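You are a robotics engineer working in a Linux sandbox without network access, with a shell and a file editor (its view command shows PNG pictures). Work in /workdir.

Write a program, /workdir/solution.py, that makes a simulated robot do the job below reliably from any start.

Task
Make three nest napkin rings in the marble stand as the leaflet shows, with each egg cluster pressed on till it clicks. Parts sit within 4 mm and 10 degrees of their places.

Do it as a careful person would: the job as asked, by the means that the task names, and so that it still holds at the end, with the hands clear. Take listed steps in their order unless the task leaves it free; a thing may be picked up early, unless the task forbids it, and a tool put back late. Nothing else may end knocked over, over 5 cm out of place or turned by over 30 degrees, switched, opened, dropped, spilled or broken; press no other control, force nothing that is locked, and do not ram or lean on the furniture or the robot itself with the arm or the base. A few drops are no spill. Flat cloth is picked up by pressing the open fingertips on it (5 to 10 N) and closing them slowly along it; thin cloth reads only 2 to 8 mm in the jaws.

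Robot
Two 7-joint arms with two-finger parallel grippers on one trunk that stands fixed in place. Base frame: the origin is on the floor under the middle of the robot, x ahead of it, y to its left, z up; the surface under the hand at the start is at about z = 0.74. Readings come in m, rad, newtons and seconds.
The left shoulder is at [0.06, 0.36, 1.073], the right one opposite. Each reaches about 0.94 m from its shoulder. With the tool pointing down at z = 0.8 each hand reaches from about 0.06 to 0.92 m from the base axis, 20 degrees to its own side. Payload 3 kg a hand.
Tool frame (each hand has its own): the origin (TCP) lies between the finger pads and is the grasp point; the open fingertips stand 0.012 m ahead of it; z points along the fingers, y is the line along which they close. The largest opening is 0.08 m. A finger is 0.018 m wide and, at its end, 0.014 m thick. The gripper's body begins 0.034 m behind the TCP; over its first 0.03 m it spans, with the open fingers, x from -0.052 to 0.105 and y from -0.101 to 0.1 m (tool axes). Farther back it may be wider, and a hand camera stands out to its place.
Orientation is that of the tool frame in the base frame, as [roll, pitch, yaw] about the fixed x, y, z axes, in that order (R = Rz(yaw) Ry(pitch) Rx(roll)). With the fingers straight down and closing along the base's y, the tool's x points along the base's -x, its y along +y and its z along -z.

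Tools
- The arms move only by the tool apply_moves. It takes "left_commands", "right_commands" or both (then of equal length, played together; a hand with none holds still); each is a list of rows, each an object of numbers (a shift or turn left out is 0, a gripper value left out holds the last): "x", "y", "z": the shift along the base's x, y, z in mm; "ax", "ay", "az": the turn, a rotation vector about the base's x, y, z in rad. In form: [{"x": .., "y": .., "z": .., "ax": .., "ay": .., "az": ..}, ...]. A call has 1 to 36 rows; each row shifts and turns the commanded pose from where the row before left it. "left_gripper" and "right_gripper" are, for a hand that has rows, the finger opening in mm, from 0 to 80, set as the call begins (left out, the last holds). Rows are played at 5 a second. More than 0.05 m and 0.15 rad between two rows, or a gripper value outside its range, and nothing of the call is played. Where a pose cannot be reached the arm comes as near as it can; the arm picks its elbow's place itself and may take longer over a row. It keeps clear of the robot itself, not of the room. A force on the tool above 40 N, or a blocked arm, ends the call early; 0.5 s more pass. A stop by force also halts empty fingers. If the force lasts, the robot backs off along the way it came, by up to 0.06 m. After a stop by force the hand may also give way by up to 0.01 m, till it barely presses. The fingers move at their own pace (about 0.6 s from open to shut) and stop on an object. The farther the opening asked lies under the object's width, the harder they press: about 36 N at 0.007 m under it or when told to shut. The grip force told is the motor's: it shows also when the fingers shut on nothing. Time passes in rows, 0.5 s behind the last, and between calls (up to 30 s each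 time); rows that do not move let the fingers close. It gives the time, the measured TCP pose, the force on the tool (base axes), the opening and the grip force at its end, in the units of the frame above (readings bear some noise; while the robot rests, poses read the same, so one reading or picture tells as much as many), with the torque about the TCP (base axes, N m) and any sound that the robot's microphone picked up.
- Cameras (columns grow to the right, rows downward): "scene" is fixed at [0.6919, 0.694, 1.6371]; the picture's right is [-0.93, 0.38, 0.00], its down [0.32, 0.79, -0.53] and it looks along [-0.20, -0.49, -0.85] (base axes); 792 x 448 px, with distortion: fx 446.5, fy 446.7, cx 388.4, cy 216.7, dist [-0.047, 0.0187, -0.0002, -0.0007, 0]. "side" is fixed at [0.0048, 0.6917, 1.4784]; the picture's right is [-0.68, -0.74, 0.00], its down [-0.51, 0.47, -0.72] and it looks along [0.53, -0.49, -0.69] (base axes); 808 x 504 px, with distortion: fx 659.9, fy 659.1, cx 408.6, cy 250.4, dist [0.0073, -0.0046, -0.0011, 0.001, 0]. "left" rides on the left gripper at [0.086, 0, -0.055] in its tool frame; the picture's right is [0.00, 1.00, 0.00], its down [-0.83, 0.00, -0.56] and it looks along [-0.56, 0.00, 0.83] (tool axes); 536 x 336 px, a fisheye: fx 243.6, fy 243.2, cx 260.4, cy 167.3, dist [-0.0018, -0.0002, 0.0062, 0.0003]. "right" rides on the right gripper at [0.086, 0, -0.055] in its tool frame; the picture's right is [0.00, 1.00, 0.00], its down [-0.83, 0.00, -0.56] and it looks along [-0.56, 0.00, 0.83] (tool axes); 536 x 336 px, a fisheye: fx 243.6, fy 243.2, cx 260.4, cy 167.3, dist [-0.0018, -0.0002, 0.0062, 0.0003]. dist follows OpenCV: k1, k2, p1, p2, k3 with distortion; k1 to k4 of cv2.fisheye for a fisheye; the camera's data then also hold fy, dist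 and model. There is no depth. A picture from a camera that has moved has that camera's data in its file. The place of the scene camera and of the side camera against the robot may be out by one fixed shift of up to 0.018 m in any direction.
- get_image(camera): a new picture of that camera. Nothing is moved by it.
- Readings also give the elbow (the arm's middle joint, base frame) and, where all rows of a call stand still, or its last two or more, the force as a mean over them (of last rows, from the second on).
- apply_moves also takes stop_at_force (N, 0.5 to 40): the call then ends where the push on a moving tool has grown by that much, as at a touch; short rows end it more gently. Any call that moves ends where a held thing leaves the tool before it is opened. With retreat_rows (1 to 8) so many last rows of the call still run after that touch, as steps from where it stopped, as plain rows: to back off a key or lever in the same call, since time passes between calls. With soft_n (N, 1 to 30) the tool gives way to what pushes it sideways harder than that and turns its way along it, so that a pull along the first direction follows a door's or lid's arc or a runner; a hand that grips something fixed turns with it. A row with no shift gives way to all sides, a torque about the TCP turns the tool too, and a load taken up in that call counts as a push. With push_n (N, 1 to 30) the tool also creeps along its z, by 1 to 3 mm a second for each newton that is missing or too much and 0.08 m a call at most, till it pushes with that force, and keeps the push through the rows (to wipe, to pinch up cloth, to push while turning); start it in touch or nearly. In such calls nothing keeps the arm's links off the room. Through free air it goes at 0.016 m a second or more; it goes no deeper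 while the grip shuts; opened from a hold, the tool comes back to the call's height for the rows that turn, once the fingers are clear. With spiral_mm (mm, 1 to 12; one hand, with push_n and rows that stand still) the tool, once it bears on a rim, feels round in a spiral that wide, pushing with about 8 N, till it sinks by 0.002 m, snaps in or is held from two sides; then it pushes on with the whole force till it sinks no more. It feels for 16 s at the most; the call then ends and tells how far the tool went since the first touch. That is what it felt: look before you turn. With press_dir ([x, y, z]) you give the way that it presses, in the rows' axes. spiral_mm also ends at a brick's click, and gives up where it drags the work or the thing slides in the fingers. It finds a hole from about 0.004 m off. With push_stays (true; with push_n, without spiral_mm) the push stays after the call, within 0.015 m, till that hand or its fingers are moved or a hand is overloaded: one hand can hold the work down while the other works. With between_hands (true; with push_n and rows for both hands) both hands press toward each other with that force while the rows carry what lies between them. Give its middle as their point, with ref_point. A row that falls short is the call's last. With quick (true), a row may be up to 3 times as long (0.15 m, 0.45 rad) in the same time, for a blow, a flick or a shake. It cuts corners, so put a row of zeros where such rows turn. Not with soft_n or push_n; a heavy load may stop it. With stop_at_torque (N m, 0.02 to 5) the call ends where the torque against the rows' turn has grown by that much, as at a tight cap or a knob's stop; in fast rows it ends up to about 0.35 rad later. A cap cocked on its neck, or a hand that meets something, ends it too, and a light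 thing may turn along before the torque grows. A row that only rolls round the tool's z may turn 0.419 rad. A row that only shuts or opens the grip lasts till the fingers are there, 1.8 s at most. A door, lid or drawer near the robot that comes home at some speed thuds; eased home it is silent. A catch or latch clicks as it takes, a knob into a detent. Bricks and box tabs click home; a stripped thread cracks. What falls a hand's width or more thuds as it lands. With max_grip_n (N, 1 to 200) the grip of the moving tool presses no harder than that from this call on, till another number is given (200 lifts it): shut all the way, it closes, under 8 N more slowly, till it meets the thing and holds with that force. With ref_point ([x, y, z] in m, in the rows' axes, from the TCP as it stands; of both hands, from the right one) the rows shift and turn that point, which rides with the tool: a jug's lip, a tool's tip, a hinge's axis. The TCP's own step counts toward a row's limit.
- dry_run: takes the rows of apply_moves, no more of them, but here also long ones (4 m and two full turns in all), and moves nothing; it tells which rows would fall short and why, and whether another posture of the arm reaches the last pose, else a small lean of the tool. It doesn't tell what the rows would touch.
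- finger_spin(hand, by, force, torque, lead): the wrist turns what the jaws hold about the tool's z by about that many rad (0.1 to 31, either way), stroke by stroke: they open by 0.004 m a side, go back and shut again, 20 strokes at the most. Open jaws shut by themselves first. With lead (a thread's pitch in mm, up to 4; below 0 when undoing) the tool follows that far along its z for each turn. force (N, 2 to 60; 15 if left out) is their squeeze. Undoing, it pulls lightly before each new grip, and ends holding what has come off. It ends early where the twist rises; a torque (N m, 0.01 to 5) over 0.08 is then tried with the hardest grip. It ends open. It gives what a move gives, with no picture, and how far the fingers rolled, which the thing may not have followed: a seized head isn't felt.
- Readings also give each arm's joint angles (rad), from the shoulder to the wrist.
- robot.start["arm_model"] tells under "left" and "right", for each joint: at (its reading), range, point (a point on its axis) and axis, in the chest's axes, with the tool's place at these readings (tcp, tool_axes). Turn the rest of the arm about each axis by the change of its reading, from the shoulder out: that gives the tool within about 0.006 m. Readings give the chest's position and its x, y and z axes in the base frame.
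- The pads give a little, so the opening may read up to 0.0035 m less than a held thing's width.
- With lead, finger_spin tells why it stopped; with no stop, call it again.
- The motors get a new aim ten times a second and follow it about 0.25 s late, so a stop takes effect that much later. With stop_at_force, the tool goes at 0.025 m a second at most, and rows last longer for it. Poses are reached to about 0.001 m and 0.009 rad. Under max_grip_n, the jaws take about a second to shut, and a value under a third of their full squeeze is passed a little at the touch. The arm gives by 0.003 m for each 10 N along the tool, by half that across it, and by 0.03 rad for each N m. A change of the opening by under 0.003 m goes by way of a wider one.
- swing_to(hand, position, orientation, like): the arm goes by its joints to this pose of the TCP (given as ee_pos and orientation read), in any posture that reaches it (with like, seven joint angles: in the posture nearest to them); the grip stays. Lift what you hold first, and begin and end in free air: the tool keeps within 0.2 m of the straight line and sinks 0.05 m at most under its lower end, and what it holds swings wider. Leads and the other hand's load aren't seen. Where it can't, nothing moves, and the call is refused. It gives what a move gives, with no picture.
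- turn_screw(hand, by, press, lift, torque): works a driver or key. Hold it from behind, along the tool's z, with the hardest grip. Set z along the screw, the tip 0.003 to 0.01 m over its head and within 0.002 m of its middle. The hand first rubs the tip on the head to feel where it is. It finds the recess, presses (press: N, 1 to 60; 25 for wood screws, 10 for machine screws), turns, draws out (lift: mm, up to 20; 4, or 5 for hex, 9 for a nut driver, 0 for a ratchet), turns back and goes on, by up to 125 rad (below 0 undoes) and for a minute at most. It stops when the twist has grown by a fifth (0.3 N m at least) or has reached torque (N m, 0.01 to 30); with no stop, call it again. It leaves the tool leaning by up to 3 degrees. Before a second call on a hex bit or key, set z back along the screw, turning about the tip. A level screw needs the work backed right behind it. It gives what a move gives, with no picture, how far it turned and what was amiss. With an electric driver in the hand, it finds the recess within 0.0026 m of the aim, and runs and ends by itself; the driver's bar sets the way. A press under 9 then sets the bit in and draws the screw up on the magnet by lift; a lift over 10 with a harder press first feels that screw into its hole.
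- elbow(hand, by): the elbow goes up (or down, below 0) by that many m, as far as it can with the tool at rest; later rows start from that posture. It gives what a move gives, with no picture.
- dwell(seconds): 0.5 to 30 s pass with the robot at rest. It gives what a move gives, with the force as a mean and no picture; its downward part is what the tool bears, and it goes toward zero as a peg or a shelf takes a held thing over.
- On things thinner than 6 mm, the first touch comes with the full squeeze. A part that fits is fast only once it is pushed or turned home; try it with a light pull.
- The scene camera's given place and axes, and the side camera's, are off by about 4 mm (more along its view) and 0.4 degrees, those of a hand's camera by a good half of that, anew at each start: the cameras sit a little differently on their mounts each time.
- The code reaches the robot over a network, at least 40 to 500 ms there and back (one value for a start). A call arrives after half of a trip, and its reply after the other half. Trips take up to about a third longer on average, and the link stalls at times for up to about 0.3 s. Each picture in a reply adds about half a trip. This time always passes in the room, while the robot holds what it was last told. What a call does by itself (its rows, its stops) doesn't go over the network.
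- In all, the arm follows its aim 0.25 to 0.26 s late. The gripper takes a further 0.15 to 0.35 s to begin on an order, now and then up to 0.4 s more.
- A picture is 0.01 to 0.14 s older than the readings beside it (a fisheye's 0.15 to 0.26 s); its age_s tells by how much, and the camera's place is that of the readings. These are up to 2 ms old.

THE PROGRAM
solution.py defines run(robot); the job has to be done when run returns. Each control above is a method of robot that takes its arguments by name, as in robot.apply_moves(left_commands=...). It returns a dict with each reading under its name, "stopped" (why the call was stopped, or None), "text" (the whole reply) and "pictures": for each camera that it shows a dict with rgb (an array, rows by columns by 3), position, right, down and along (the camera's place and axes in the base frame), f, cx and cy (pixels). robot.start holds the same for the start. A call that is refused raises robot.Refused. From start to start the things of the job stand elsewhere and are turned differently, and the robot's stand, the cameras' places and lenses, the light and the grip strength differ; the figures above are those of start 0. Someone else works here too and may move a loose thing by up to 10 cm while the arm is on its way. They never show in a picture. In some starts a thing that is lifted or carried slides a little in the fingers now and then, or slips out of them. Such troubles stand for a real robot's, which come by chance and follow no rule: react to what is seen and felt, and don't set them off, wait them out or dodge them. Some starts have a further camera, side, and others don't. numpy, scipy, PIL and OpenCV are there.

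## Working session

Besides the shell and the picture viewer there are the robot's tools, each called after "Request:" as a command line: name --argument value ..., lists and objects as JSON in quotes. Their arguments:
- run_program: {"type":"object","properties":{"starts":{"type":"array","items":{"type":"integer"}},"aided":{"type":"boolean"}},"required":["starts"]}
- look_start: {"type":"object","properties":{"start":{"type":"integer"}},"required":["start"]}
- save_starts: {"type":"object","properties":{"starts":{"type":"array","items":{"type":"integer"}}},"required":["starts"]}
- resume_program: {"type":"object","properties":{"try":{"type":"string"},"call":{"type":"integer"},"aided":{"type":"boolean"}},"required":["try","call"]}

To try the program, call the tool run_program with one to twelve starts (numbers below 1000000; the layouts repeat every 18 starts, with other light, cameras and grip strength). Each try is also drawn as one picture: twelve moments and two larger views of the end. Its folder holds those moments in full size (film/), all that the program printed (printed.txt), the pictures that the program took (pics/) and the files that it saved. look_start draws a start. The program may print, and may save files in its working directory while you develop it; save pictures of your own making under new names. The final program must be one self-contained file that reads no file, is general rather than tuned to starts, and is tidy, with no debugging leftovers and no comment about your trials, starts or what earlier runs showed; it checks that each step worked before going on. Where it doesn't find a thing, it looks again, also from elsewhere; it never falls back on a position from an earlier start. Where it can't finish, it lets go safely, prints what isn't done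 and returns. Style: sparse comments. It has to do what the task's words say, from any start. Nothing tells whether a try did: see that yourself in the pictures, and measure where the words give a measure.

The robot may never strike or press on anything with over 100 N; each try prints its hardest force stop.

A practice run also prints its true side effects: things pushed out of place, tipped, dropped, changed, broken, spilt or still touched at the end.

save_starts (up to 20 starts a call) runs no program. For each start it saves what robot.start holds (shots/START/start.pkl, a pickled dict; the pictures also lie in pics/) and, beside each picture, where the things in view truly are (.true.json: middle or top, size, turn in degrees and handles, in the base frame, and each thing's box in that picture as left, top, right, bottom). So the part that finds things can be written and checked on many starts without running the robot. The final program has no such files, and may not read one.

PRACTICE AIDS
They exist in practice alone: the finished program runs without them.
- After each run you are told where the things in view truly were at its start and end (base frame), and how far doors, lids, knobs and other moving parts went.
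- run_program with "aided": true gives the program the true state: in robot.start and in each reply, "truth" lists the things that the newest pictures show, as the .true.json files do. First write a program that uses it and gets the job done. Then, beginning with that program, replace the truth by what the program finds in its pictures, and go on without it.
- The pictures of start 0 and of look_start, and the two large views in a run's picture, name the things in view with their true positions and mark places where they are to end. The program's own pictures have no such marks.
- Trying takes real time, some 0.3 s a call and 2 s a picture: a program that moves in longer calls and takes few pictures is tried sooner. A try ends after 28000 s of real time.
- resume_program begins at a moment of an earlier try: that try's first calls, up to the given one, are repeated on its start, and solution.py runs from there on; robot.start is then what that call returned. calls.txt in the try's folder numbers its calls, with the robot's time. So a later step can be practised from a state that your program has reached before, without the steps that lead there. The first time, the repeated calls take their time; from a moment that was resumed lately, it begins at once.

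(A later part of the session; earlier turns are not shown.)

```bash
cd /workdir; cat src/a_shapes.py src/b_view.py
```

```text
"""Make three nest napkin rings in the marble stand.

Lengths are in mm, with heights counted from the table top, and angles are in radians.
"""
import itertools
from collections import Counter
from functools import cached_property, lru_cache

import cv2
import numpy as np
from scipy.spatial import cKDTree
from scipy.spatial.transform import Rotation

UP = np.array([0.0, 0.0, 1.0])
DOWN = np.diag([-1.0, 1.0, -1.0])
TABLE_GUESS = 740.0
rad = np.radians


def turn(vector):
    return cv2.Rodrigues(np.asarray(vector, float))[0]


def spin(angle):
    return turn(UP * angle)


def between(first, second):
    """Rotation vector that takes the first orientation to the second."""
    return Rotation.from_matrix(second @ first.T).as_rotvec()


def wrap(angle, period=2 * np.pi):
    return (angle + period / 2) % period - period / 2


def length(x, y):
    return np.sqrt(x * x + y * y)


def unit(vector):
    return vector / (np.linalg.norm(vector, axis=-1, keepdims=True) + 1e-12)


def apart(first, second):
    return float(length(first[0] - second[0], first[1] - second[1]))


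class Pose:
    def __init__(self, p=(0, 0, 0), R=None):
        self.p = np.array(p, float)
        self.R = np.eye(3) if R is None else R

    def __matmul__(self, other):
        return Pose(self.world(other.p), self.R @ other.R)

    def inverse(self):
        return Pose(-self.p @ self.R, self.R.T)

    def world(self, points):
        return np.asarray(points) @ self.R.T + self.p

    def local(self, points):
        return (points - self.p) @ self.R

    def shifted(self, step):
        return Pose(self.p + step, self.R)

    def raised(self, by):
        return self.shifted(UP * by)

    def at_height(self, z):
        return self.raised(z - self.p[2])

    def turned(self, angle):
        return Pose(self.p, spin(angle) @ self.R)

    def angle_to(self, other):
        return float(np.linalg.norm(between(self.R, other.R)))

    @property
    def yaw(self):
        return float(np.arctan2(self.R[1, 0], self.R[0, 0]))

    @property
    def tilt(self):
        return float(np.arccos(np.clip(self.R[2, 2], -1, 1)))


# Shapes. Outlines are rows of point and tangent, with the origin under the middle of the thing.

def circle(radius, z, count=36, start=0.0, end=2 * np.pi):
    a = start + (np.arange(count) + 0.5) / count * (end - start)
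    c, s = np.cos(a), np.sin(a)
    return np.c_[radius * c, radius * s, np.full(count, z), -s, c, np.zeros(count)]


def line(start, end, count):
    start, end = np.array(start, float), np.array(end, float)
    share = (np.arange(count)[:, None] + 0.5) / count
    return np.c_[start + share * (end - start), np.tile(unit(end - start), (count, 1))]


def rectangle(a, b, z, count_a, count_b):
    return np.vstack([line([-a, s * b, z], [a, s * b, z], count_a) for s in (-1, 1)]
                     + [line([s * a, -b, z], [s * a, b, z], count_b) for s in (-1, 1)])


def flanks(radius, low, high, eye, count):
    """The two outline edges of an upright cylinder."""
    towards = np.arctan2(eye[1], eye[0])
    aside = np.arccos(min(1.0, radius / (length(eye[0], eye[1]) + 1e-9)))
    feet = [radius * np.array([np.cos(a), np.sin(a)]) for a in (towards - aside, towards + aside)]
    return np.vstack([line([*foot, low], [*foot, high], count) for foot in feet])


def ellipsoid(centre, radii, eye, count):
    view = (eye - centre) / radii
    distance = np.linalg.norm(view)
    u = unit(np.cross(view, [1.0, 0.013, 0.007]))
    v = np.cross(view / distance, u)
    a = np.arange(count)[:, None] / count * 2 * np.pi
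    rim = view / distance ** 2 + np.sqrt(1 - distance ** -2) * (np.cos(a) * u + np.sin(a) * v)
    return np.c_[centre + radii * rim, unit((np.cos(a) * v - np.sin(a) * u) * radii)]


def moved(outline, step):
    return outline + np.r_[step, 0, 0, 0]


def dots(*outlines):
    return np.vstack(outlines)[:, :3]


class Hoop:
    name = "hoop"
    period = np.pi
    height = 66.0
    outer, inner, half_width, middle, disc = 23.9, 21.9, 11.0, 21.6, 47.4

    def __init__(self):
        self.patches = [("pale", dots(*(self.upright(circle(self.outer, y, 14, -1, np.pi + 1)) for y in (-6, 6))))]
        rims = [self.upright(circle(self.outer, y, 16, -1.3, np.pi + 1.3)) for y in (-11, 0, 11)]
        self.hull = dots(*rims, circle(2, 56, 3), circle(2, self.height, 3), rectangle(9, 11, 0, 2, 0))

    def upright(self, outline):
        return moved(outline[:, [0, 2, 1, 3, 5, 4]], [0, 0, self.middle])

    def outline(self, eye):
        away = np.arctan2(-eye[1], -eye[0])
        parts = [circle(8.5, self.disc, 20), flanks(2.0, self.disc + 1, self.height - 1.5, eye, 16),
                 circle(1.6, self.height - 0.6, 4, away - 0.8, away + 0.8),
                 self.upright(flanks(self.outer, -10, 10, eye[[0, 2]] - [0, self.middle], 8))]
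        for y in (-self.half_width, self.half_width):
            parts += [self.upright(circle(r, y, 32, -1.1, np.pi + 1.1)) for r in (self.outer, self.inner)]
            parts.append(line([-9, y, 0], [9, y, 0], 4))
        return np.vstack(parts)

    def inside(self, x, y, z):
        ring, axis = length(x, z - self.middle), length(x, y)
        band = (ring < self.outer - 0.3) & ((ring > self.inner + 0.3) | (z < 1.7))
        return (band & (abs(y) < self.half_width - 0.3) & (z > 0.2)
                | (axis < 8.2) & (abs(z - self.disc + 1.7) < 1.5)
                | (axis < 1.6) & (z > self.disc - 1) & (z < self.height - 1))


class Fern:
    """The leaves lie along y."""
    name = "fern"
    period = np.pi
    height = 8.6
    radius, leaf = 8.5, 5.0

    def __init__(self):
        ribs = [line([0, s * 12, self.leaf], [0, s * 38, self.leaf], 8) for s in (-1, 1)]
        self.patches = [("green", dots(circle(5.5, self.height, 12))), ("green", dots(*ribs))]
        leaves = [line([s * 11.5, t * 12, 6], [s * 2, t * 52, 6], 6) for s in (-1, 1) for t in (-1, 1)]
        self.hull = dots(*leaves, circle(self.radius, 0, 8), circle(self.radius, self.height, 8))

    def outline(self, eye):
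        return np.vstack([circle(8.0, self.height), circle(8.3, 0), circle(2.5, self.height, 14),
                          flanks(self.radius, 1, self.height - 1, eye, 4)])

    def inside(self, x, y, z):
        leaves = (abs(z - self.leaf) < 1) & (abs(x) < np.minimum(0.6 * abs(y), 16 - 0.3 * abs(y)))
        return leaves | (length(x, y) < self.radius - 0.2) & (z > 0.1) & (z < self.height - 0.1)


class Nest:
    name = "nest"
    period = 0.0
    height = 13.0
    outer, inner, floor, floor_z, foot = 24.3, 20.2, 16.8, 3.7, 20.2
    patches = [("brown", dots(circle(21, height, 16), circle(11, floor_z, 12)))]
    hull = dots(circle(25.5, height + 1, 24), circle(12, height, 6), circle(foot, 0, 16))

    def outline(self, eye):
        return np.vstack([circle(self.outer, self.height, 48), circle(self.inner, self.height, 40),
                          circle(self.floor, self.floor_z, 24), circle(2.4, self.floor_z, 12), circle(2.4, 0, 12),
                          circle(self.foot, 0, 48)])

    def inside(self, x, y, z):
        r = length(x, y)
        wall = self.floor + (self.inner - self.floor) * (z - self.floor_z) / (self.height - self.floor_z)
        return ((z > 0.1) & (z < self.height - 0.2) & (r < self.foot + (self.outer - self.foot) * z / self.height - 0.3)
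                & ((z < self.floor_z - 0.2) | (r > wall + 0.3)))


class Eggs:
    name = "egg cluster"
    period = 2 * np.pi / 3
    height = 25.5
    base, blue = 12.3, 2
    radii = np.array([7.4, 7.4, 11.6])
    centres = dots(circle(9.35, 13.4, 3, -np.pi / 3, 5 * np.pi / 3))
    tops = centres[:, None] + dots(circle(3, 7, 6))
    patches = [("shell", np.vstack(tops))]
    hull = dots(*(centres[:, None] + dots(circle(7.4, 0, 8), circle(4, 10, 8))), dots(circle(base, 0, 10)))

    def outline(self, eye):
        return np.vstack([ellipsoid(c, self.radii, eye, 32) for c in self.centres] + [circle(self.base, 0)])

    def inside(self, x, y, z):
        a, _, b = self.radii
        eggs = [((x - c[0]) ** 2 + (y - c[1]) ** 2) / a ** 2 + (z - c[2]) ** 2 / b ** 2 < 0.95 for c in self.centres]
        return np.any(eggs, axis=0) | (length(x, y) < self.base - 0.3) & (z > 0.1) & (z < 2)


class Stand:
    name = "stand"
    period = np.pi
    height, floor = 22.0, 11.0
    pockets = (-100.0, 0.0, 100.0)
    rim = rectangle(22.9, 11.8, height, 16, 9)
    patches = [("pale", dots(rectangle(138, 23, height, 20, 3)))]
    hull = dots(rectangle(150, 32, height, 40, 8), rectangle(134, 12, height, 24, 2), rectangle(150, 32, 0, 20, 4))

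    def outline(self, eye):
        rims = [moved(self.rim, [x, 0, 0]) for x in self.pockets]
        return np.vstack([rectangle(149.5, 31.5, self.height, 44, 20), rectangle(150, 32, 0, 26, 12), *rims])

    def inside(self, x, y, z):
        pocket = (abs(wrap(x, 100.0)) < 23.1) & (abs(y) < 12) & (z > self.floor - 0.2)
        return (abs(x) < 149.2) & (abs(y) < 31.2) & (z < self.height - 0.2) & ~pocket


class Leaflet:
    """The sheet leans back along x; the origin is the middle of its lower edge."""
    name = "leaflet"
    period = 2 * np.pi
    half_width = 210.0
    slope = np.array([np.cos(rad(62)), 0, np.sin(rad(62))])

    def __init__(self):
        self.patches = [("pale", dots(*(self.across(up, 20, -15) for up in (14, 60, 100))))]
        sheet = [self.across(up, 46, 20) for up in np.r_[0:150:10, 150:311:20]]
        sides = [line([193, y, 0], self.slope * up + [0, y, 0], 12) for y in (-225, 225) for up in range(0, 301, 30)]
        self.hull = dots(*sheet, *sides)

    def across(self, up, count, margin=0.0):
        side = np.array([0, self.half_width + margin, 0])
        return line(self.slope * up - side, self.slope * up + side, count)

    def outline(self, eye):
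        ends = [np.array([0, s * self.half_width, 0]) for s in (-1, 1)]
        return np.vstack([self.across(0, 60)] + [line(end, end + self.slope * 90, 20) for end in ends])

    def inside(self, x, y, z):
        return np.zeros(x.shape, bool)


HOOP, FERN, NEST, EGGS, STAND, LEAFLET = Hoop(), Fern(), Nest(), Eggs(), Stand(), Leaflet()
PARTS = (HOOP, FERN, NEST, EGGS)
SEAT = {HOOP: 11.0, FERN: 58.6, NEST: 67.2, EGGS: 72.0}


class Ring:
    """A pocket of the stand with the first so many parts in their places."""
    period = np.pi

    def __init__(self, count):
        self.parts = PARTS[:count]
        self.top = SEAT[HOOP] + HOOP.height if count else STAND.height
        if count:
            last = self.parts[-1]
            self.patches = [(colour, points + UP * SEAT[last]) for colour, points in last.patches]
            self.hull = np.vstack([part.hull + UP * SEAT[part] for part in self.parts])
        else:
            self.hull = dots(rectangle(32, 21, STAND.height, 8, 5))
            self.patches = [("pale", self.hull)]
        self.crown = self.hull[self.hull[:, 2] > SEAT[NEST] + 1]

    def outline(self, eye):
        if not self.parts:
            return np.vstack([STAND.rim, rectangle(22.4, 11.45, STAND.floor, 16, 9), rectangle(48, 31.5, STAND.height, 14, 0)])
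        return np.vstack([moved(part.outline(eye - UP * SEAT[part]), UP * SEAT[part]) for part in self.parts])

    def inside(self, x, y, z):
        return np.any([STAND.inside(x, y, z)] + [part.inside(x, y, z - SEAT[part]) for part in self.parts], axis=0)


class Assembly:
    """The stand with its rings, as far as they are built."""
    period, patches, hull = STAND.period, STAND.patches, STAND.hull

    def __init__(self, built):
        self.members = [(STAND, np.zeros(3))]
        self.members += [(part, np.array([x, 0, SEAT[part]])) for x, count in zip(STAND.pockets, built) for part in PARTS[:count]]

    def outline(self, eye):
        return np.vstack([moved(shape.outline(eye - at), at) for shape, at in self.members])

    def inside(self, x, y, z):
        return np.any([shape.inside(x - at[0], y, z - at[2]) for shape, at in self.members], axis=0)


RINGS = [Ring(count) for count in range(len(PARTS) + 1)]


# Pictures.

LENS = Pose([86.0, 0.0, -55.0], np.array([[0, 1, 0], [-0.8268, 0, -0.5625], [-0.5625, 0, 0.8268]]).T)


def ramp(value, low, high):
    return np.clip((value - low) / (high - low), 0, 1)


def lookup(image, uv, method=cv2.INTER_LINEAR):
    count = uv.size // 2
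    flat = np.zeros((count // 256 * 256 + 256, 2), np.float32)
    flat[:count] = uv.reshape(-1, 2)
    found = cv2.remap(image, flat.reshape(-1, 256, 2), None, method, borderMode=cv2.BORDER_REPLICATE)
    return found.reshape(len(flat), -1)[:count].reshape(uv.shape[:-1] + image.shape[2:])


def grid(z, step):
    """Level points over everything that the arms can reach, rows along x and columns along y."""
    x, y = np.meshgrid(np.arange(200.0, 1100.0, step), np.arange(-600.0, 900.0, step), indexing="ij")
    return np.dstack([x, y, np.full(x.shape, z)])


class View:
    """A picture from a hand's camera.

    Its mount holds the camera's error in its own axes (mm, then centiradians) and the table's height;
    tone is how the table looked to this camera before.
    """

    def __init__(self, picture, gap, mount, tone=None):
        self.data, self.gap, self.mount, self.usual_tone = picture, gap, mount, tone
        axes = np.array([picture["right"], picture["down"], picture["along"]], float).T
        self.stated = Pose(np.array(picture["position"]) * 1000, Rotation.from_matrix(axes).as_matrix())
        self.rgb = np.asarray(picture["rgb"], np.float32)
        self.image = np.sqrt(self.rgb + 4)

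    @property
    def tool(self):
        return self.stated.raised(-self.mount[6]) @ LENS.inverse()

    @property
    def camera(self):
        return self.stated.raised(-self.mount[6]) @ Pose(self.mount[:3], turn(self.mount[3:6] / 100))

    def project(self, points):
        x, y, z = np.moveaxis(self.camera.local(points), -1, 0)
        lens, k = self.data, self.data["dist"]
        r = length(x, y) + 1e-9
        angle = np.arctan2(r, z)
        a2 = angle * angle
        scale = angle * (1 + a2 * (k[0] + a2 * (k[1] + a2 * (k[2] + a2 * k[3])))) / r
        return np.stack([x * scale * lens["f"] + lens["cx"], y * scale * lens["fy"] + lens["cy"]], -1)

    def normals(self, points, tangents):
        uv = self.project(points)
        return uv, unit(self.project(points + 0.1 * tangents) - uv)[:, ::-1] * [1, -1]

    def shadow(self, points, margin=0):
        """A mask of what the convex hull of the points covers in the picture."""
        mask = np.zeros(self.rgb.shape[:2], np.uint8)
        cv2.fillConvexPoly(mask, cv2.convexHull(np.round(self.project(points)).astype(np.int32)), 1)
        return cv2.dilate(mask, np.ones((2 * margin + 1,) * 2, np.uint8))

    @cached_property
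    def clear(self):
        """1 where the picture shows the room, 0 on the hand itself and outside the lens."""
        mask = np.zeros(self.rgb.shape[:2], np.uint8)
        cv2.circle(mask, (round(self.data["cx"]), round(self.data["cy"])), round(1.06 * self.data["f"]), 1, -1)
        mask[:3] = mask[-3:] = mask[:, :3] = mask[:, -3:] = 0
        tip = [(0, 12), (14, 12), (0, -8), (15, -8)]
        root = [(5, -8), (17, -8), (13, -30), (29, -30)]
        pieces = [[(x, s * (self.gap / 2 + y), z) for x in (-10, 10) for y, z in corners]
                  for s in (-1, 1) for corners in (tip, root)]
        pieces += [list(itertools.product((-21, 21), (y, y + 10), (z, z - 20)))
                   for y in range(-105, 100, 10) for z in (-33, -53, -73)]
        for piece in pieces:
            mask[self.shadow(self.tool.world(piece)) > 0] = 0
        return cv2.erode(mask, np.ones((3, 3), np.uint8)).astype(np.float32)

    def hide(self, points):
        self.clear[self.shadow(points, 2) > 0] = 0

    def sees(self, uv):
        return lookup(self.clear, uv) > 0.99

    @cached_property
    def tones(self):
        """Per pixel, on a log scale: red against green, blue against green, and brightness."""
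        red, green, blue = np.moveaxis(np.log(cv2.GaussianBlur(self.rgb, (0, 0), 0.8) + 6), 2, 0)
        return np.dstack([red - green, blue - green, green])

    @cached_property
    def table_tone(self):
        ground = grid(0, 8)
        uv = self.project(ground[np.linalg.norm(ground - self.camera.p, axis=2) < 480])
        samples = lookup(self.tones, uv[self.sees(uv)])
        tone = np.median(samples, axis=0) if self.usual_tone is None else self.usual_tone
        for _ in range(3):
            alike = samples[length(*(samples - tone).T[:2]) < 0.1]
            if len(alike) > 25:
                tone = np.median(alike, axis=0)
        return tone

    @cached_property
    def colours(self):
        """Soft masks of the parts' colours, judged against the table's own. Lamps change warmth, but hardly hue."""
        red, blue, light = np.moveaxis(self.tones - self.table_tone, 2, 0)
        hue, warmth = 0.9 * red + 0.45 * blue, 0.45 * red - 0.9 * blue
        green = ramp(-red, 0.15, 0.3) * ramp(-blue, 0.15, 0.3)
        return {"table": ramp(length(hue, 0.4 * warmth), 0.125, 0.065),
                "green": green,
                "brown": ramp(-blue, 0.04, 0.12) * ramp(-hue, 0.02, 0.06) * ramp(-red, 0.24, 0.14) * ramp(-light, 0.1, 0.4),
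                "pale": ramp(-red, 0.05, 0.13) * ramp(abs(blue), 0.23, 0.14),
                "shell": ramp(-red, 0.08, 0.16) * (1 - green),
                "cool": blue - red}

    @cached_property
    def grain(self):
        """Edge direction (as a double angle) times how distinct the edge is."""
        image = cv2.GaussianBlur(self.image, (0, 0), 0.7)
        gx, gy = cv2.Sobel(image, cv2.CV_32F, 1, 0) / 8, cv2.Sobel(image, cv2.CV_32F, 0, 1) / 8
        terms = np.dstack([(gx * gx - gy * gy).sum(2), 2 * (gx * gy).sum(2), (gx * gx + gy * gy).sum(2)])
        terms = cv2.GaussianBlur(terms, (0, 0), 0.6)
        return terms[..., :2] / (terms[..., 2:] + 0.25 ** 2)

    @cached_property
    def spread_grain(self):
        """For eight directions, how distinct an edge of that direction there is within a few pixels."""
        layers = [np.float32(self.grain @ [np.cos(a), np.sin(a)]) * self.clear for a in np.arange(8) * np.pi / 4]
        return np.array([cv2.GaussianBlur(cv2.dilate(layer, np.ones((5, 5))), (0, 0), 1.2) for layer in layers])

    def agreement(self, uv, normals):
        """Per outline point, how well the picture has an edge of that direction there (-1 to 1)."""
        wanted = np.c_[normals[:, 0] ** 2 - normals[:, 1] ** 2, 2 * normals[:, 0] * normals[:, 1]]
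        return (lookup(self.grain, uv) * wanted).sum(-1)

    def edges(self, uv, normals, reach):
        """The best edge within reach along each normal, and a weight for it."""
        steps = np.arange(-reach - 1, reach + 1.01, 0.5)
        across = uv[:, None] + steps[:, None] * normals[:, None]
        along = normals[:, None, ::-1] * [1, -1]
        profile = sum(lookup(self.image, across + s * along, cv2.INTER_CUBIC) for s in (-1, 0, 1)) / 3
        slope = np.linalg.norm(profile[:, 2:] - profile[:, :-2], axis=2)
        before, here, after, steps = slope[:, :-2], slope[:, 1:-1], slope[:, 2:], steps[2:-2]
        merit = ((here >= before) & (here >= after)) * np.sqrt(here) * np.exp(-0.5 * (steps / reach) ** 2)
        pick = np.arange(len(uv)), merit.argmax(1)
        a, b, c = before[pick], here[pick], after[pick]
        offset = steps[pick[1]] + np.clip(0.25 * (a - c) / np.minimum(a - 2 * b + c, -1e-6), -0.25, 0.25)
        return uv + offset[:, None] * normals, (merit[pick] > 0) * ramp(b, 0, 0.6) ** 2


def visible(shape, pose, view):
    """The outline points and tangents of a shape that the view can see, in the shape's own frame."""
    eye = pose.local(view.camera.p)
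    outline = shape.outline(eye)
    outline = outline[view.sees(view.project(pose.world(outline[:, :3])))]
    rays = outline[:, None, :3] + unit(eye - outline[:, :3])[:, None] * np.r_[1:12:0.9, 12:66:1.3][:, None]
    return outline[~shape.inside(*np.moveaxis(rays, -1, 0)).any(1)]
```

```bash
cd /workdir; cat tmp/t16.py; cat src/c_fit.py src/d_stray.py
```

```text
from surv import *
from multiprocessing import Pool
def one(run):
    S,ks=surveys(run); out=[]
    for k in ks[:1]+ks[1:][-1:]:
        V=[view(s) for s in S[k-5:k+1]]; TT=truth_of(S,k); T=[tpose(t) for t in TT]
        site=Site(); site.stand=[p for s,p in T if s is STAND][0]; site.stand=site.stand.turned(wrap(site.stand.yaw-rad(-60),np.pi)+rad(-60)-site.stand.yaw)
        lf=[p for s,p in T if s is LEAFLET]
        if not lf: continue
        site.leaflet=lf[0]
        site.built=[sum(any(KIND[t['name']] is sh and abs(t['centre'][2]-z)<0.004 and apart(np.array(t['centre'])*1000,(site.stand@Pose([x,0,0])).p)<8 for t in TT) for sh,z in zip(PARTS,(.784,.803,.814,.825))) for x in STAND.pockets]
        loose=find_parts(V,Chart(V,0).table_outline(),site.stand,site.leaflet,site.fixtures())
        used=set()
        for t,(sh,p) in zip(TT,T):
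            if sh in PARTS and t['foot_top_z'][0]<0.745:
                ms=[m for m in loose if m.shape is sh and apart(m.pose.p,p.p)<(12 if t['tilt']<8 else 35)]; used|={id(m) for m in ms}
                out.append((sh.name,'up' if t['tilt']<8 else 'down',round(ms[0].score,2) if ms else 0,run,k,k==ks[0],t['tilt']))
        out+=[(m.shape.name,'false',round(m.score,2),run,k,k==ks[0],0) for m in loose if id(m) not in used]
    return out
if __name__=='__main__':
    R=[x for o in Pool(2).imap(one,RUNS) for x in o]; pickle.dump(R,open('svs.pkl','wb'))
    for s in PARTS:
        for kind in ('up','down','false'):
            a=np.sort([x[2] for x in R if x[0]==s.name and x[1]==kind]); print(s.name,kind,len(a),a[:14] if kind=='up' else a[-14:],np.percentile(a,[10,25,50]) if kind=='up' else '')


# Fitting shapes to pictures.

ON_TABLE = np.array([20, 20, 0, 0, 0, 1.0])


class Match:
    """A shape's pose in a view, the edges that support it and how well it fits."""

    def __init__(self, shape, pose, view):
        self.shape, self.pose, self.view = shape, pose, view
        outline = visible(shape, pose, view)
        self.points = outline[:, :3]
        uv, self.normals = view.normals(pose.world(self.points), outline[:, 3:] @ pose.R.T)
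        self.targets, self.weights = view.edges(uv, self.normals, 1.5)
        self.edge = float(view.agreement(uv, self.normals).sum() / max(len(uv), 40))
        self.colour = float(colouring(shape, pose, view, np.zeros((1, 3)))[0])
        self.score = self.edge * min(1.0, self.colour / 0.7)
        if shape is HOOP:  # Steel can take on the table's colour.
            self.score = max(self.score, self.edge - 0.2)

    @property
    def good(self):
        """Whether a close view shows the thing. In the hand's shade a nest has edges but no colour."""
        return self.score > 0.3 or self.shape is NEST and self.edge > 0.35


def ranked(matches):
    return sorted(matches, key=lambda match: -match.score)


def colouring(shape, pose, view, shifts):
    """How well the shape's colours show in the view, for each shift of the pose."""
    shares = []
    for colour, points in shape.patches:
        uv = view.project(pose.world(points) + shifts[:, None])
        seen = view.sees(uv)
        shares.append((lookup(view.colours[colour], uv) * seen).sum(1) / np.maximum(seen.sum(1), 0.4 * len(points)))
    return np.mean(shares, axis=0)


def search(shape, guess, view, plane, reach, swing):
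    """The three likeliest poses that a shift in the plane (so far along its x and y) and a swing about its z make."""
    step = max(0.7, 1.5 * np.linalg.norm(guess.p - view.camera.p) / view.data["f"], max(reach) / 20)
    ticks = np.arange(-(max(reach) // step), max(reach) // step + 1) * step
    shifts = np.array([(x, y, 0) for x in ticks for y in ticks if length(x / reach[0], y / reach[1]) <= 1]) @ plane.R.T
    relative = plane.inverse() @ guess
    size = np.linalg.norm(relative.world(shape.hull)[:, :2], axis=1).max()
    found = []
    for angle in np.linspace(-swing, swing, 2 * int(np.ceil(swing * size / step / 2.2)) + 1):
        pose = plane @ Pose(R=spin(angle)) @ relative
        outline = visible(shape, pose, view)
        if len(outline) < 12:
            continue
        outline = outline[::1 + len(outline) // 130]
        points = pose.world(outline[:, :3])
        normals = view.normals(points, outline[:, 3:] @ pose.R.T)[1]
        uv = view.project(points + shifts[:, None])
        edge = (view.agreement(uv, normals) * view.sees(uv)).mean(1)
        merit = edge * (0.2 + colouring(shape, pose, view, shifts))
        found += [(merit[i], angle, pose.shifted(shifts[i])) for i in np.argsort(-merit)[:12]]
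    best = []
    for _, angle, pose in sorted(found, key=lambda item: -item[0]):
        if all(np.linalg.norm(pose.p - other.p) + abs(angle - a) * size > 3.5 * step for a, other in best):
            best.append((angle, pose))
        if len(best) == 3:
            break
    return [pose for _, pose in best]


def refine(shape, pose, views, freedom, frame=None, reaches=(3, 2, 1.5, 1.5)):
    """Pull the outline onto the edges. Freedom is the likely shift and turn along the axes of the frame."""
    def equations(view, reach):
        outline = visible(shape, pose, view)
        points = pose.world(outline[:, :3])
        uv, normals = view.normals(points, outline[:, 3:] @ pose.R.T)
        targets, weights = view.edges(uv, normals, reach)
        pull = np.stack([((view.project(points + 0.1 * axis) - uv) * normals).sum(1) * 10 for axis in frame.R.T], 1)
        return np.c_[pull, np.cross(frame.local(points), pull)] * freedom, ((targets - uv) * normals).sum(1), weights

    frame = frame or Pose(pose.p)
    total = np.zeros(6)
    for reach in reaches:
        effect, miss, weights = map(np.concatenate, zip(*(equations(view, reach) for view in views)))
        if len(miss) < 12:
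            break
        step = np.zeros(6)
        for _ in range(4):
            trust = weights / (1 + ((miss - effect @ step) / (reach / 3)) ** 2)
            step = np.linalg.solve(effect.T @ (effect * trust[:, None]) + np.eye(6), effect.T @ (trust * miss) - total)
        total += step
        pose = frame @ Pose(step[:3] * freedom[:3], turn(step[3:] * freedom[3:])) @ frame.inverse() @ pose
    return pose


def along_leaves(pose, view):
    """A fern's pose, turned about the hub so that it lies along the leaves."""
    for width in (24, 18, 16):
        x, y = np.meshgrid(np.arange(-width, width + 0.1, 0.5), np.r_[-48:-12:0.5, 12.5:48.1:0.5])
        uv = view.project(pose.world(np.dstack([x, y, np.full(x.shape, FERN.leaf)])))
        seen = view.sees(uv)
        green = lookup(view.colours["green"], uv) * (seen & seen[:, ::-1])
        if green.sum() > 200:
            pose = pose @ Pose(R=spin(-np.arctan((green * x * y).sum() / (green * y * y).sum())))
    return pose


def by_blue_egg(pose, view):
    """A cluster's pose, turned so that its blue egg is the bluest one in the picture."""
    coolness = np.median(lookup(view.colours["cool"], view.project(pose.world(EGGS.tops))), axis=1)
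    return pose @ Pose(R=spin((coolness.argmax() - EGGS.blue) * EGGS.period))


def locate(shape, guess, view, radius, swing=np.pi):
    """The best match of an upright shape near a guess, or None if it is out of sight."""
    round_outline = shape in (FERN, NEST)
    swing = 0.0 if round_outline else min(swing, shape.period / 2)
    matches = []
    for pose in search(shape, guess, view, Pose(guess.p), (radius, radius), swing):
        pose = refine(shape, pose, [view], ON_TABLE * [1, 1, 1, 1, 1, not round_outline])
        if shape is FERN:
            pose = along_leaves(pose, view)
        if shape is EGGS:
            pose = by_blue_egg(pose, view)
        matches.append(Match(shape, pose, view))
    return max(matches, key=lambda match: match.score, default=None)


def locate_ring(ring, guess, view):
    """The match of a ring in the stand. Lamps can wash its colour out, so it is judged by its edges."""
    poses = [guess] + search(ring, guess, view, Pose(guess.p), (11, 11), 0.04)
    matches = [Match(ring, refine(ring, pose, [view], ON_TABLE), view) for pose in poses]
    return max(matches, key=lambda match: match.edge - 0.012 * apart(match.pose.p, guess.p))


def fern_twist(ring, seat, view):
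    """How far the fern of a ring is turned about its post."""
    view.hide(seat.at_height(0).world(ring.crown))
    poses = [seat.turned(angle) for angle in rad(np.arange(-90, 90, 10))]
    pose = max(poses, key=lambda pose: colouring(FERN, pose, view, np.zeros((1, 3)))[0])
    return wrap(along_leaves(pose, view).yaw - seat.yaw, FERN.period)


def locate_held(shape, guess, view):
    """The match of a part in the fingers, where it may have sunk along the pads or swung between them."""
    def match_from(pose):
        freedom = np.array([0.25, 0.3, 0.25, 0.003, 0.03, 0.0 if shape is NEST else 0.02])
        pose = refine(shape, pose, [view], freedom, view.tool)
        return Match(shape, along_leaves(pose, view) if shape is FERN else pose, view)

    def merit(match):
        return match.edge - 0.012 * np.linalg.norm(match.pose.p - guess.p)

    steady = match_from(guess)
    closing = view.tool.R[:, 1]
    across = unit(np.cross(UP, closing))
    pads = Pose(view.tool.p, np.c_[across, np.cross(closing, across), closing])
    slid = max(map(match_from, search(shape, guess.raised(-3.5), view, pads, (1.6, 6.0), 0.25)), key=merit, default=steady)
    return slid if merit(slid) > merit(steady) + 0.08 else steady


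def calibrate(mount, groups):
    """Adjust a camera's mount, in place, so that each group of matches shows one thing on the table."""
    def misses(x):
        mount[:] = x[:7]
        out = []
        for group, (px, py, yaw) in zip(groups, x[7:].reshape(-1, 3)):
            for match in group:
                twist = wrap(group[0].pose.yaw - match.pose.yaw, match.shape.period or 1e-9) + yaw / 100
                pose = Pose([px, py, 0], spin(twist) @ match.pose.R)
                out.append(((match.view.project(pose.world(match.points)) - match.targets) * match.normals).sum(1))
        return np.concatenate(out)

    x = np.r_[mount, np.ravel([[*group[0].pose.p[:2], 0] for group in groups])]
    expected = np.r_[np.zeros(6), TABLE_GUESS, x[7:]]
    stiffness = np.r_[2, 2, 2, 10, 10, 10, 2, np.full(3 * len(groups), 0.02)]
    weights = np.concatenate([match.weights for group in groups for match in group])
    for scale in (8, 3, 1.5, 1, 0.6, 0.6):
        miss = misses(x)
        effect = np.stack([(misses(x + 0.01 * e) - miss) * 100 for e in np.eye(len(x))], 1)
        trust = weights / (1 + (miss / scale) ** 2)
        x -= np.linalg.solve(effect.T @ (effect * trust[:, None]) + np.diag(stiffness),
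                             effect.T @ (trust * miss) + stiffness * (x - expected))
    mount[:] = x[:7]


# Finding parts that have tumbled.

@lru_cache
def body(shape):
    """Points spread evenly through a part."""
    points = np.moveaxis(np.mgrid[-52:53:1.0, -52:53:1.0, 0.5:67:1.0], 0, -1)
    points = points[shape.inside(*np.moveaxis(points, -1, 0))]
    kept, distance = [], np.full(len(points), np.inf)
    for _ in range(64):
        kept.append(points[distance.argmax()])
        distance = np.minimum(distance, np.linalg.norm(points - kept[-1], axis=1))
    return np.array(kept)


def middle(shape, pose):
    return pose.world(body(shape).mean(0))


def attitudes(shape):
    """Orientations that cover the ways in which a part can lie. A fern looks the same from both sides."""
    step = rad(30 if shape is EGGS else 15)
    for tilt in np.arange(0, (rad(75) if shape is FERN else np.pi) + 0.01, step):
        for azimuth in np.linspace(0, 2 * np.pi, max(1, round(2 * np.pi * np.sin(tilt) / step)), endpoint=False):
            for roll in np.arange(0, shape.period - 0.01, step) if shape.period else [0]:
                yield spin(azimuth) @ turn([tilt, 0, 0]) @ spin(roll)


def colour_volume(shape, views, points, lookalikes):
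    """How well the views agree that the points have the part's colour (-1 to 1), where nothing else explains it."""
    volume = 0
    for view in views:
        evidence = np.float32(2 * view.colours[shape.patches[0][0]] - 1) * view.clear
        for hull in lookalikes:
            evidence[(view.shadow(hull, 2) > 0) & (evidence > 0)] = 0
        volume += lookup(evidence, view.project(points)) / len(views)
    return volume


def resting_places(shape, views, place, ground, lookalikes):
    """For each attitude, the origins near a place at which the part would rest, and how well its colour fits there."""
    step, size = 2.5, (100, 100, 64)
    voxels = step * np.moveaxis(np.indices(size), 0, -1) + [place[0] - 125, place[1] - 125, 0]
    volume = colour_volume(shape, views, voxels, lookalikes).reshape(-1, size[2])
    floor = voxels[:, :, 0].reshape(-1, 3)
    heights, columns = ground(floor), np.flatnonzero(length(*(floor - place).T[:2]) <= 60)
    for R in attitudes(shape):
        centre = R @ body(shape).mean(0)
        points = body(shape) @ R.T - centre
        cells = columns[:, None] + np.round(points[:, :2] / step).astype(int) @ [size[1], 1]
        z = (heights[cells] - points[:, 2]).max(1, keepdims=True) + 0.8
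        colour = volume[cells, np.clip(np.round((z + points[:, 2]) / step).astype(int), 0, size[2] - 1)].mean(1)
        best = np.argsort(-colour + (z[:, 0] > step * size[2]) * 2)[:40]
        yield R, (floor[columns] + z * UP - centre)[best], colour[best]


def rough_fit(shape, R, origins, view):
    """For each origin, how near the part's outline comes to edges of its direction."""
    pose = Pose(origins[0], R)
    outline = visible(shape, pose, view)
    points = pose.world(outline[:, :3])
    normals = view.normals(points, outline[:, 3:] @ R.T)[1]
    layers = np.round(np.arctan2(normals[:, 1], normals[:, 0]) * 8 / np.pi).astype(int) % 8
    rows, columns = view.clear.shape
    uv = np.clip(view.project(points + (origins - origins[0])[:, None]) + 0.5, 0, [columns - 1, rows - 1]).astype(int)
    return view.spread_grain[layers, uv[..., 1], uv[..., 0]].sum(1) / max(len(points), 40)


def find_tumbled(shape, views, place, ground, lookalikes):
    """Scores and poses for a part that may lie any way up near a place, the likeliest first."""
    rough = []
    for R, origins, colour in sorted(resting_places(shape, views, place, ground, lookalikes), key=lambda rest: -rest[2][0])[:300]:
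        merit = np.mean([rough_fit(shape, R, origins, view) for view in views], axis=0) + 0.5 * colour
        rough.append((merit.max(), Pose(origins[merit.argmax()], R)))
    found = []
    for _, pose in sorted(rough, key=lambda pair: -pair[0])[:20]:
        freedom = np.repeat([3, 0.02 if shape is FERN else 0.1], 3)
        pose = refine(shape, pose, views, freedom, Pose(middle(shape, pose)), (5, 4, 3, 2, 1.5))
        if shape is FERN:
            pose = along_leaves(pose, views[0])
        matches = [Match(shape, pose, view) for view in views]
        explained = sum(match.score * len(match.points) ** 0.65 for match in matches)
        found.append((explained, np.mean([match.score for match in matches]), pose))
    return [(score, pose) for _, score, pose in sorted(found, key=lambda item: -item[0])]
```

```bash
cd /workdir; cat src/e_arm.py src/f_grasp.py
```

```text
# The arms.

class Setback(Exception):
    """Something isn't as expected, so the table has to be looked over again."""


HAND_CORNERS = np.array([(110, 16, -48), (110, -16, -48), (-53, 21, -45), (-53, -21, -45),
                         *itertools.product((-21, 21), (-101, 101), [-34])], float)
HOVER = 140.0


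def fingertips(gap):
    return np.array([(x, s * (gap / 2 + y), 12) for x in (-9, 9) for s in (-1, 1) for y in (0, 14)])


def level_tool(x, y, z, yaw=0.0, pitch=0.0):
    return Pose([x, y, z], spin(yaw) @ turn([0, pitch, 0]) @ DOWN)


def clearance(tool, gap, obstacles, load=None):
    """How far the hand, and the points that it carries, stay from the obstacles and the table, less a margin."""
    g = gap / 2
    boxes = [((-9, g, -8), (9, g + 14, 12), 1.5), ((-10, g, -34), (10, g + 27, -8), 1.5),
             ((-21, 0, -110), (21, 101, -34), 6), ((-53, 0, -110), (0, 21, -45), 6),
             ((0, 0, -110), (110, 16, -48), 6), ((-75, 0, -300), (75, 75, -110), 6)]
    headroom = tool.world(HAND_CORNERS)[:, 2].min() - 8
    if load is not None:
        headroom = min(headroom, tool.world(load)[:, 2].min() + 2)
        load = np.c_[load[:, 0], abs(load[:, 1]), load[:, 2]]
        boxes.append((load.min(0) * [1, 0, 1], load.max(0), 0))
    low, high, margin = (np.array(column, float) for column in zip(*boxes))
    local = tool.local(obstacles)
    local = local[(local ** 2).sum(1) < 330 ** 2]
    local[:, 1] = abs(local[:, 1])
    outside = np.maximum(np.maximum(low - local[:, None], local[:, None] - high), 0)
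    return (np.sqrt((outside ** 2).sum(2)) - margin).min(initial=headroom)


class Arm:
    TOOL_LENGTH, WRIST_OFFSET, FOLDED, STRETCHED = 207.0, 88.0, 225.0, 719.0

    def __init__(self, robot, side):
        self.robot, self.side = robot, side
        self.sign = 1 if side == "left" else -1
        start = robot.start
        self.shoulder = 1000 * (np.array(start["chest position"]) + start["arm_model"][side]["point"][0])
        self.rest = level_tool(380, 470 * self.sign, 440)
        self.mount = np.r_[np.zeros(6), TABLE_GUESS]
        self.calibrated = False
        self.bias = Pose()
        self.load = self.held = self.grasp = self.grip_gap = None
        self.failed = []
        self.read(start)
        self.command, self.usual_joints = self.reading, list(self.joints)
        self.tone = View(start["pictures"][side], self.gap, self.mount).table_tone

    def read(self, reply):
        self.reading = Pose(1000 * np.array(reply[f"{self.side}_ee_pos"]),
                            Rotation.from_euler("xyz", reply[f"{self.side}_orientation"]).as_matrix())
        self.gap = 1000 * reply[f"{self.side}_finger_gap"]
        self.joints = reply[f"{self.side}_joint angles"]
        self.stopped, self.text = reply["stopped"], reply["text"]

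    @property
    def pose(self):
        """The tool's pose, made to agree with the latest picture."""
        return self.reading.raised(-self.mount[6]) @ self.bias

    @property
    def aim(self):
        """Where the tool was sent; it comes to rest a little to this side or that."""
        return self.command.raised(-self.mount[6]) @ self.bias

    @property
    def parked(self):
        return np.linalg.norm(self.pose.p - self.rest.p) < 20

    @property
    def contorted(self):
        return abs(self.joints[2]) > 1.4 or abs(self.joints[4]) > 1.6 or self.joints[5] < 0.25

    def look(self):
        view = View(self.robot.get_image(camera=self.side)["pictures"][self.side], self.gap, self.mount, self.tone)
        self.bias = self.reading.raised(-self.mount[6]).inverse() @ view.tool
        return view

    def twist(self, tool):
        """How far the last joint is from the middle of its range, and the yaw that the middle gives."""
        middle = np.arctan2(tool.p[1] - self.shoulder[1], tool.p[0] - self.shoulder[0]) - self.sign * rad(45)
        return wrap(np.arctan2(-tool.R[1, 0], -tool.R[0, 0]) - middle), middle

    def wrist(self, tool):
        flange = tool.p - self.TOOL_LENGTH * tool.R[:, 2]
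        aside = (self.shoulder - UP * self.mount[6] - flange) @ tool.R[:, :2]
        return flange + self.WRIST_OFFSET * tool.R[:, :2] @ unit(aside)

    def strain(self, tool):
        """A cost for how near this pose is to the arm's limits; infinite beyond them, and where it has failed before."""
        if any(apart(tool.p, other.p) < 20 and tool.angle_to(other) < 0.15 for other in self.failed):
            return np.inf
        span = np.linalg.norm(self.wrist(tool) + UP * self.mount[6] - self.shoulder)
        slack = min(self.STRETCHED - span, span - self.FOLDED)
        twist = abs(self.twist(tool)[0])
        across = -self.sign * tool.p[1]
        if slack < 10 or twist > rad(150) or across > 380 or tool.p[0] < 230:
            return np.inf
        return 0.12 * max(0.0, 50 - slack) + 0.4 * twist ** 2 + 0.02 * max(0.0, across - 220)

    def sweep(self, start, goal, shares):
        """Poses on the straight way to the goal, turning so that the wrist stays within its range."""
        swing = sum(self.twist(goal)) - sum(self.twist(start))
        rest = between(start.R, spin(-swing) @ goal.R)
        return [Pose(start.p + s * (goal.p - start.p), spin(s * swing) @ turn(s * rest) @ start.R) for s in shares]

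    def steps(self, start, goal, stride, angle):
        """How many steps of that length and turn the way to the goal takes."""
        middle = self.sweep(start, goal, [0.5])[0]
        return max(np.linalg.norm(goal.p - start.p) / stride, 2 * start.angle_to(middle) / angle, 1e-6)

    def rows(self, poses):
        return [dict(zip(("x", "y", "z", "ax", "ay", "az"), map(float, np.r_[b.p - a.p, between(a.R, b.R)])))
                for a, b in zip(poses, poses[1:])]

    def manages(self, tool, obstacles):
        """Whether the joints allow a steeply leaning pose, with the wrist clear of everything."""
        wrist = self.wrist(tool)
        if np.linalg.norm(obstacles - wrist, axis=1).min(initial=wrist[2]) < 90:
            return False
        rows = self.rows(self.sweep(self.aim, tool.at_height(HOVER), np.linspace(0, 1, 7)) + [tool])
        return f"{self.side} hand would fall short" not in self.robot.dry_run(**{f"{self.side}_commands": rows})

    def expect(self, tool, tolerance):
        if np.linalg.norm(self.pose.p - tool.p) > tolerance or self.pose.angle_to(tool) > 0.1:
            self.failed.append(tool)
            raise Setback(f"the {self.side} hand didn't get to where it was sent")

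    def play(self, poses, gap=None, **options):
        options[f"{self.side}_commands"] = self.rows(poses)
        if gap is not None:
            options[f"{self.side}_gripper"] = float(gap)
        self.read(self.robot.apply_moves(**options))
        end = Pose(self.command.p + poses[-1].p - poses[0].p, poses[-1].R @ poses[0].R.T @ self.command.R)
        if self.stopped:
            way = unit(end.p - self.command.p)
            end = end.shifted(way * (way @ (self.reading.p - end.p)))
        miss = self.reading.p - end.p
        trust = 1.0 if np.linalg.norm(miss) > 3 or end.angle_to(self.reading) > 0.04 else 0.25
        self.command = Pose(end.p + trust * miss, turn((1 - trust) * between(self.reading.R, end.R)) @ self.reading.R)
        if self.load and (self.gap < 0.5 * self.grip_gap or "left the tool" in (self.stopped or "")):
            name = self.load.name
            self.open(self.grasp.release)
            raise Setback(f"the {name} slipped out of the fingers")

    def glide(self, *goals, gap=None, still=0):
        """Move through free air by way of these poses, starting and ending gently.

        Turning the hand, or moving with a twisted shoulder, swings the elbow out to the side,
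        so such moves go in stages and the elbow is raised again between them.
        """
        way = [self.aim, *goals]
        marks = np.cumsum([0] + [self.steps(a, b, 17 if self.load else 28, 0.088) for a, b in zip(way, way[1:])])
        turning = sum(self.steps(a, b, np.inf, rad(75)) for a, b in zip(way, way[1:]))
        left = marks[-1]
        while left > 0:
            if marks[-1] > 5 and abs(self.joints[2]) > 0.35:
                self.read(self.robot.elbow(hand=self.side, by=0.15))
            longest = min(4 if abs(self.joints[2]) > 0.6 else 30, marks[-1] / turning)
            stage = left / np.ceil(left / longest)
            shares = (1 - np.cos(np.linspace(0, np.pi, int(stage) + 4)[1:])) / 2
            places = np.interp(marks[-1] - left + stage * shares, marks, np.arange(len(way)))
            legs = np.minimum(places.astype(int), len(way) - 2)
            poses = [self.sweep(way[leg], way[leg + 1], [place - leg])[0] for place, leg in zip(places, legs)]
            self.play([self.aim] + poses + poses[-1:] * still, gap)
            if self.stopped:
                raise Setback(f"the {self.side} arm was stopped: {self.stopped}")
            left -= stage
            if left > 0:
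                self.expect(poses[-1], 25)

    def unwind(self):
        """Swing the empty arm back into its usual posture, high over the table."""
        self.play(self.sweep(self.aim, self.aim.at_height(max(300, self.aim.p[2])), np.linspace(0, 1, 16)))
        if self.pose.p[2] > 180:
            position = [0.42, 0.25 * self.sign, (320 + self.mount[6]) / 1000]
            self.read(self.robot.swing_to(hand=self.side, position=position, orientation=[np.pi, 0, np.pi], like=self.usual_joints))
            self.command = self.reading

    def rise(self, by, still=0):
        self.glide(self.aim.raised(by), still=still)

    def feel(self, z, force, stride):
        """Go straight down to a height, slowly and no farther than a touch. Tells whether there was one."""
        goal = self.aim.at_height(z)
        count = min(int(self.steps(self.aim, goal, stride, 1)) + 1, 36)
        self.play(self.sweep(self.aim, goal, np.linspace(0, 1, count + 1)), stop_at_force=force)
        return bool(self.stopped)

    def close(self):
        self.play([self.aim] * 8, 0, max_grip_n=20)

    def open(self, gap):
        self.load = None
        self.play([self.aim] * 5, gap)

    def travel(self, goals, obstacles, gap=None, still=0):
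        """Go by way of these poses, clear of the obstacles. An empty hand keeps high; a load goes up only where it has to."""
        if self.contorted and not self.load:
            self.unwind()
        start, goal = self.aim, goals[-1]
        load = self.held.world(self.load.hull) if self.load else None
        way = [start]
        for pose in goals:
            way += self.sweep(way[-1], pose, np.linspace(0, 1, int(self.steps(way[-1], pose, 12, 0.1)) + 2)[1:])
        width, levels = max(self.gap, gap or 0), []
        for pose in way:
            level = min(start.p[2], goal.p[2])
            while level < 360 and clearance(pose.at_height(level), width, obstacles, load) < 12:
                level += 6
            levels.append(level)
        if not self.load:
            levels = [max(*levels, HOVER if apart(start.p, goal.p) > 40 else 0)] * len(way)
        levels[0], levels[-1] = max(levels[0], start.p[2]), max(levels[-1], goal.p[2])
        slopes = (20 if self.load else 8) * abs(np.arange(len(way))[:, None] - np.arange(len(way)))
        way = [pose.at_height(level) for pose, level in zip(way, (levels - slopes).max(1))]
        if way[0].p[2] > start.p[2] + 3:
            self.glide(way[0])
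        if way[-1].p[2] > goal.p[2] + 3:
            self.glide(*way[1:], gap=gap)
            way = [way[-1], goal]
        self.glide(*way[1:-1], goal, gap=gap, still=still)
        self.expect(goal, 8)


# Grasps.

class Grasp:
    """The tool's pose in a part's frame as it comes in and once it has closed.

    The two differ in a skewed grasp, where the closing fingers turn the part. An interim grasp only serves to put
    the part down again, and rest is the part's pose on the table then.
    """

    def __init__(self, width, opening, closed, cost, skew=0.0, interim=False, rest=Pose()):
        self.width, self.opening, self.closed, self.cost, self.interim, self.rest = width, opening, closed, cost, interim, rest
        self.tool = Pose(R=spin(skew)) @ closed
        self.release = width + 14

    def holds(self, gap):
        """Whether the fingers' gap fits. In an interim grasp the part may have turned a narrower side to them."""
        if self.interim:
            return 0.55 * min(self.width, 17) < gap < self.opening - 8
        return abs(gap - self.width) < 3


def from_above(width, opening, tips, yaws, aside=0.0, skew=0.0, interim=False):
    """Grasps of an upright part, with the fingertips that far above its foot."""
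    for yaw, pitch in itertools.product(rad(yaws), rad([0, -12, 12, -22, 22])):
        contact = level_tool(0, 0, tips + 5 * np.cos(pitch) + 9 * abs(np.sin(pitch)), yaw, pitch)
        cost = 20 * abs(pitch) + (8 + 8 * abs(skew) if skew else 0)
        yield Grasp(width, opening, contact @ Pose([0, aside, -7]), cost, skew, interim)


GRASPS = {
    HOOP: [*from_above(22, 46, 32, [0, 180]), *from_above(4, 24, 50, np.arange(0, 360, 30), interim=True)],
    FERN: [grasp for skew, opening in ((0, 34), (-25, 52), (25, 52), (-47, 70), (47, 70))
           for grasp in from_above(17, opening, 1.5, [90, 270], skew=rad(skew))],
    NEST: [*from_above(49.5, 70, 2.5, np.arange(0, 360, 20))],
    EGGS: [*from_above(27.5, 50, 10.5, [30, 150, 270], aside=2.3), *from_above(27.5, 50, 10.5, [90, 210, 330], aside=-2.3)],
}

LEAF_GRASPS = [Grasp(grasp.width, grasp.opening, grasp.closed.shifted([0, y, 0]), grasp.cost)
               for y in (-40, 40) for grasp in from_above(18, 34, -1, [90, 270])]

# Poses of the shut fingers pressing on a part's middle.
TOUCHES = {shape: [level_tool(0, 0, top, yaw, pitch) @ Pose([9 * np.sign(pitch), 0, -12])
                   for yaw in rad(np.arange(0, 360, 15)) for pitch in rad([0, -15, 15, -30, 30, -42, 42])]
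           for shape, top in ((FERN, FERN.height), (EGGS, EGGS.height - 1.5))}

# For tumbled parts: the middle, direction and width of each pinch.
PINCHES = {
    HOOP: [(UP * HOOP.middle, turn([0, a, 0])[:, 0], 47.8) for a in rad(np.arange(-45, 46, 15))]
    + [(point, np.array([0.0, 1.0, 0.0]), 22) for point in dots(HOOP.upright(circle(20, 0, 10)))],
    FERN: [(np.array([0.0, y, FERN.leaf]), np.array([1.0, 0.0, 0.0]), 22 if y else 17) for y in (0, -28, 28)],
    NEST: [(UP * 7, spin(a)[:, 0], 49.5) for a in rad(np.arange(0, 180, 15))],
    EGGS: [(centre * [share, share, 1], spin(a) @ unit(centre * [1, 1, 0]), width)
           for centre in EGGS.centres for share, a, width in ((0.25, 0, 27.5), (-0.5, np.pi / 2, 31))],
}

# The axes with which a part can be stood on the table, how far from upright it still settles so, and a cost.
SETTLING = {
    HOOP: [(UP, rad(17), 0), ((0, 1, 0), rad(40), 35), ((0, -1, 0), rad(40), 35)],
    FERN: [(UP, rad(50), 0)],
    NEST: [(UP, rad(80), 0)],
    EGGS: [(UP, rad(35), 0)],
}

# Directions, in the tool's frame, that may point up.
LEANS = np.array([(turn([roll, 0, 0]) @ turn([0, pitch, 0]) @ DOWN)[2]
                  for roll in rad(np.arange(-24, 25, 3)) for pitch in rad(np.arange(-48, 49, 1.5))])


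def best_rest(shape, closed, opening):
    """A cost, and the pose in which to let go of a part that is held so, for it to settle upright."""
    ups = LEANS @ closed.R.T
    foot = (shape.hull @ ups.T).min(0)
    free = (closed.world(HAND_CORNERS) @ ups.T).min(0) > foot + 10
    free &= (closed.world(fingertips(opening)) @ ups.T).min(0) > foot + 1
    costs = []
    for axis, tolerance, extra in SETTLING[shape]:
        share = np.arccos(np.clip(ups @ axis, -1, 1)) / tolerance
        costs.append(extra + 20 * share + 50 * (share > 1))
    cost = np.where(free, np.min(costs, axis=0) + 3 * np.arccos(-LEANS[:, 2]), np.inf)
    best = cost.argmin()
    R = Rotation.align_vectors(UP, ups[best])[0].as_matrix()
    return cost[best], Pose([*-(R @ body(shape).mean(0))[:2], -foot[best]], R)


def rough_pinches(shape, pose):
    """Pinches right across a part from any side; the fingers may turn it as they close."""
    centre = body(shape).mean(0)
    for angle in rad(np.arange(0, 180, 15)):
        direction = spin(angle)[:, 0] @ pose.R
        extent = (shape.hull - centre) @ direction
        if np.ptp(extent) < 62:
            yield centre + direction * (extent.max() + extent.min()) / 2, direction, np.ptp(extent)


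def pinches(shape, pose, ground):
    """Grasps of a part that lies any way up, with the fingers closing nearly level."""
    if pose.tilt < 0.1:
        yield from GRASPS[shape]
    options = [(*pinch, 0) for pinch in PINCHES[shape]] + [(*pinch, 70) for pinch in rough_pinches(shape, pose)]
    for (centre, direction, width, risk), sign in itertools.product(options, (1, -1)):
        closing, opening = sign * pose.R @ direction, width + 18
        if abs(closing[2]) > 0.5:
            continue
        across = unit(np.cross(UP, closing))
        steep = np.c_[across, closing, np.cross(across, closing)]
        for pitch, x, z in itertools.product(rad(np.arange(-48, 49, 4)), (0, -5, 5), (11, 9, 4)):
            tool = Pose(pose.world(centre), steep @ turn([0, pitch, 0])) @ Pose([-x, 0, -z])
            tips = tool.world(fingertips(opening))
            if (tips[:, 2] - ground(tips)).min() > 1.2 and tool.world(HAND_CORNERS)[:, 2].min() > 9:
                closed = pose.inverse() @ tool
                cost, rest = best_rest(shape, closed, opening)
                cost += risk + 3 * abs(pitch) + 25 * closing[2] ** 2 + 0.3 * abs(x) + 0.3 * (z - 4)
                yield Grasp(width, opening, closed, cost, interim=True, rest=rest)


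def cheapest(candidates, bound, cost=None):
    """The least cost and its candidate, if any is finite. The bound is a quick estimate that never exceeds the cost."""
    best = np.inf, None
    for estimate, candidate in sorted(((bound(candidate), candidate) for candidate in candidates), key=lambda pair: pair[0]):
        if estimate >= best[0]:
            break
        best = min(best, (cost(candidate) if cost else estimate, candidate), key=lambda pair: pair[0])
    return best


def crowding(tool, opening, obstacles, least=1.0):
    """A cost for how near the hand comes to things on its way down to this pose; infinite if it would touch."""
    near = obstacles[length(*(obstacles - tool.p).T[:2]) < 220]
    room = clearance(tool, opening, np.vstack([near - UP * z for z in (0, 15, 40)]))
    return max(0.0, 10 - room) + 60 * (room < 1) if room > least else np.inf
```

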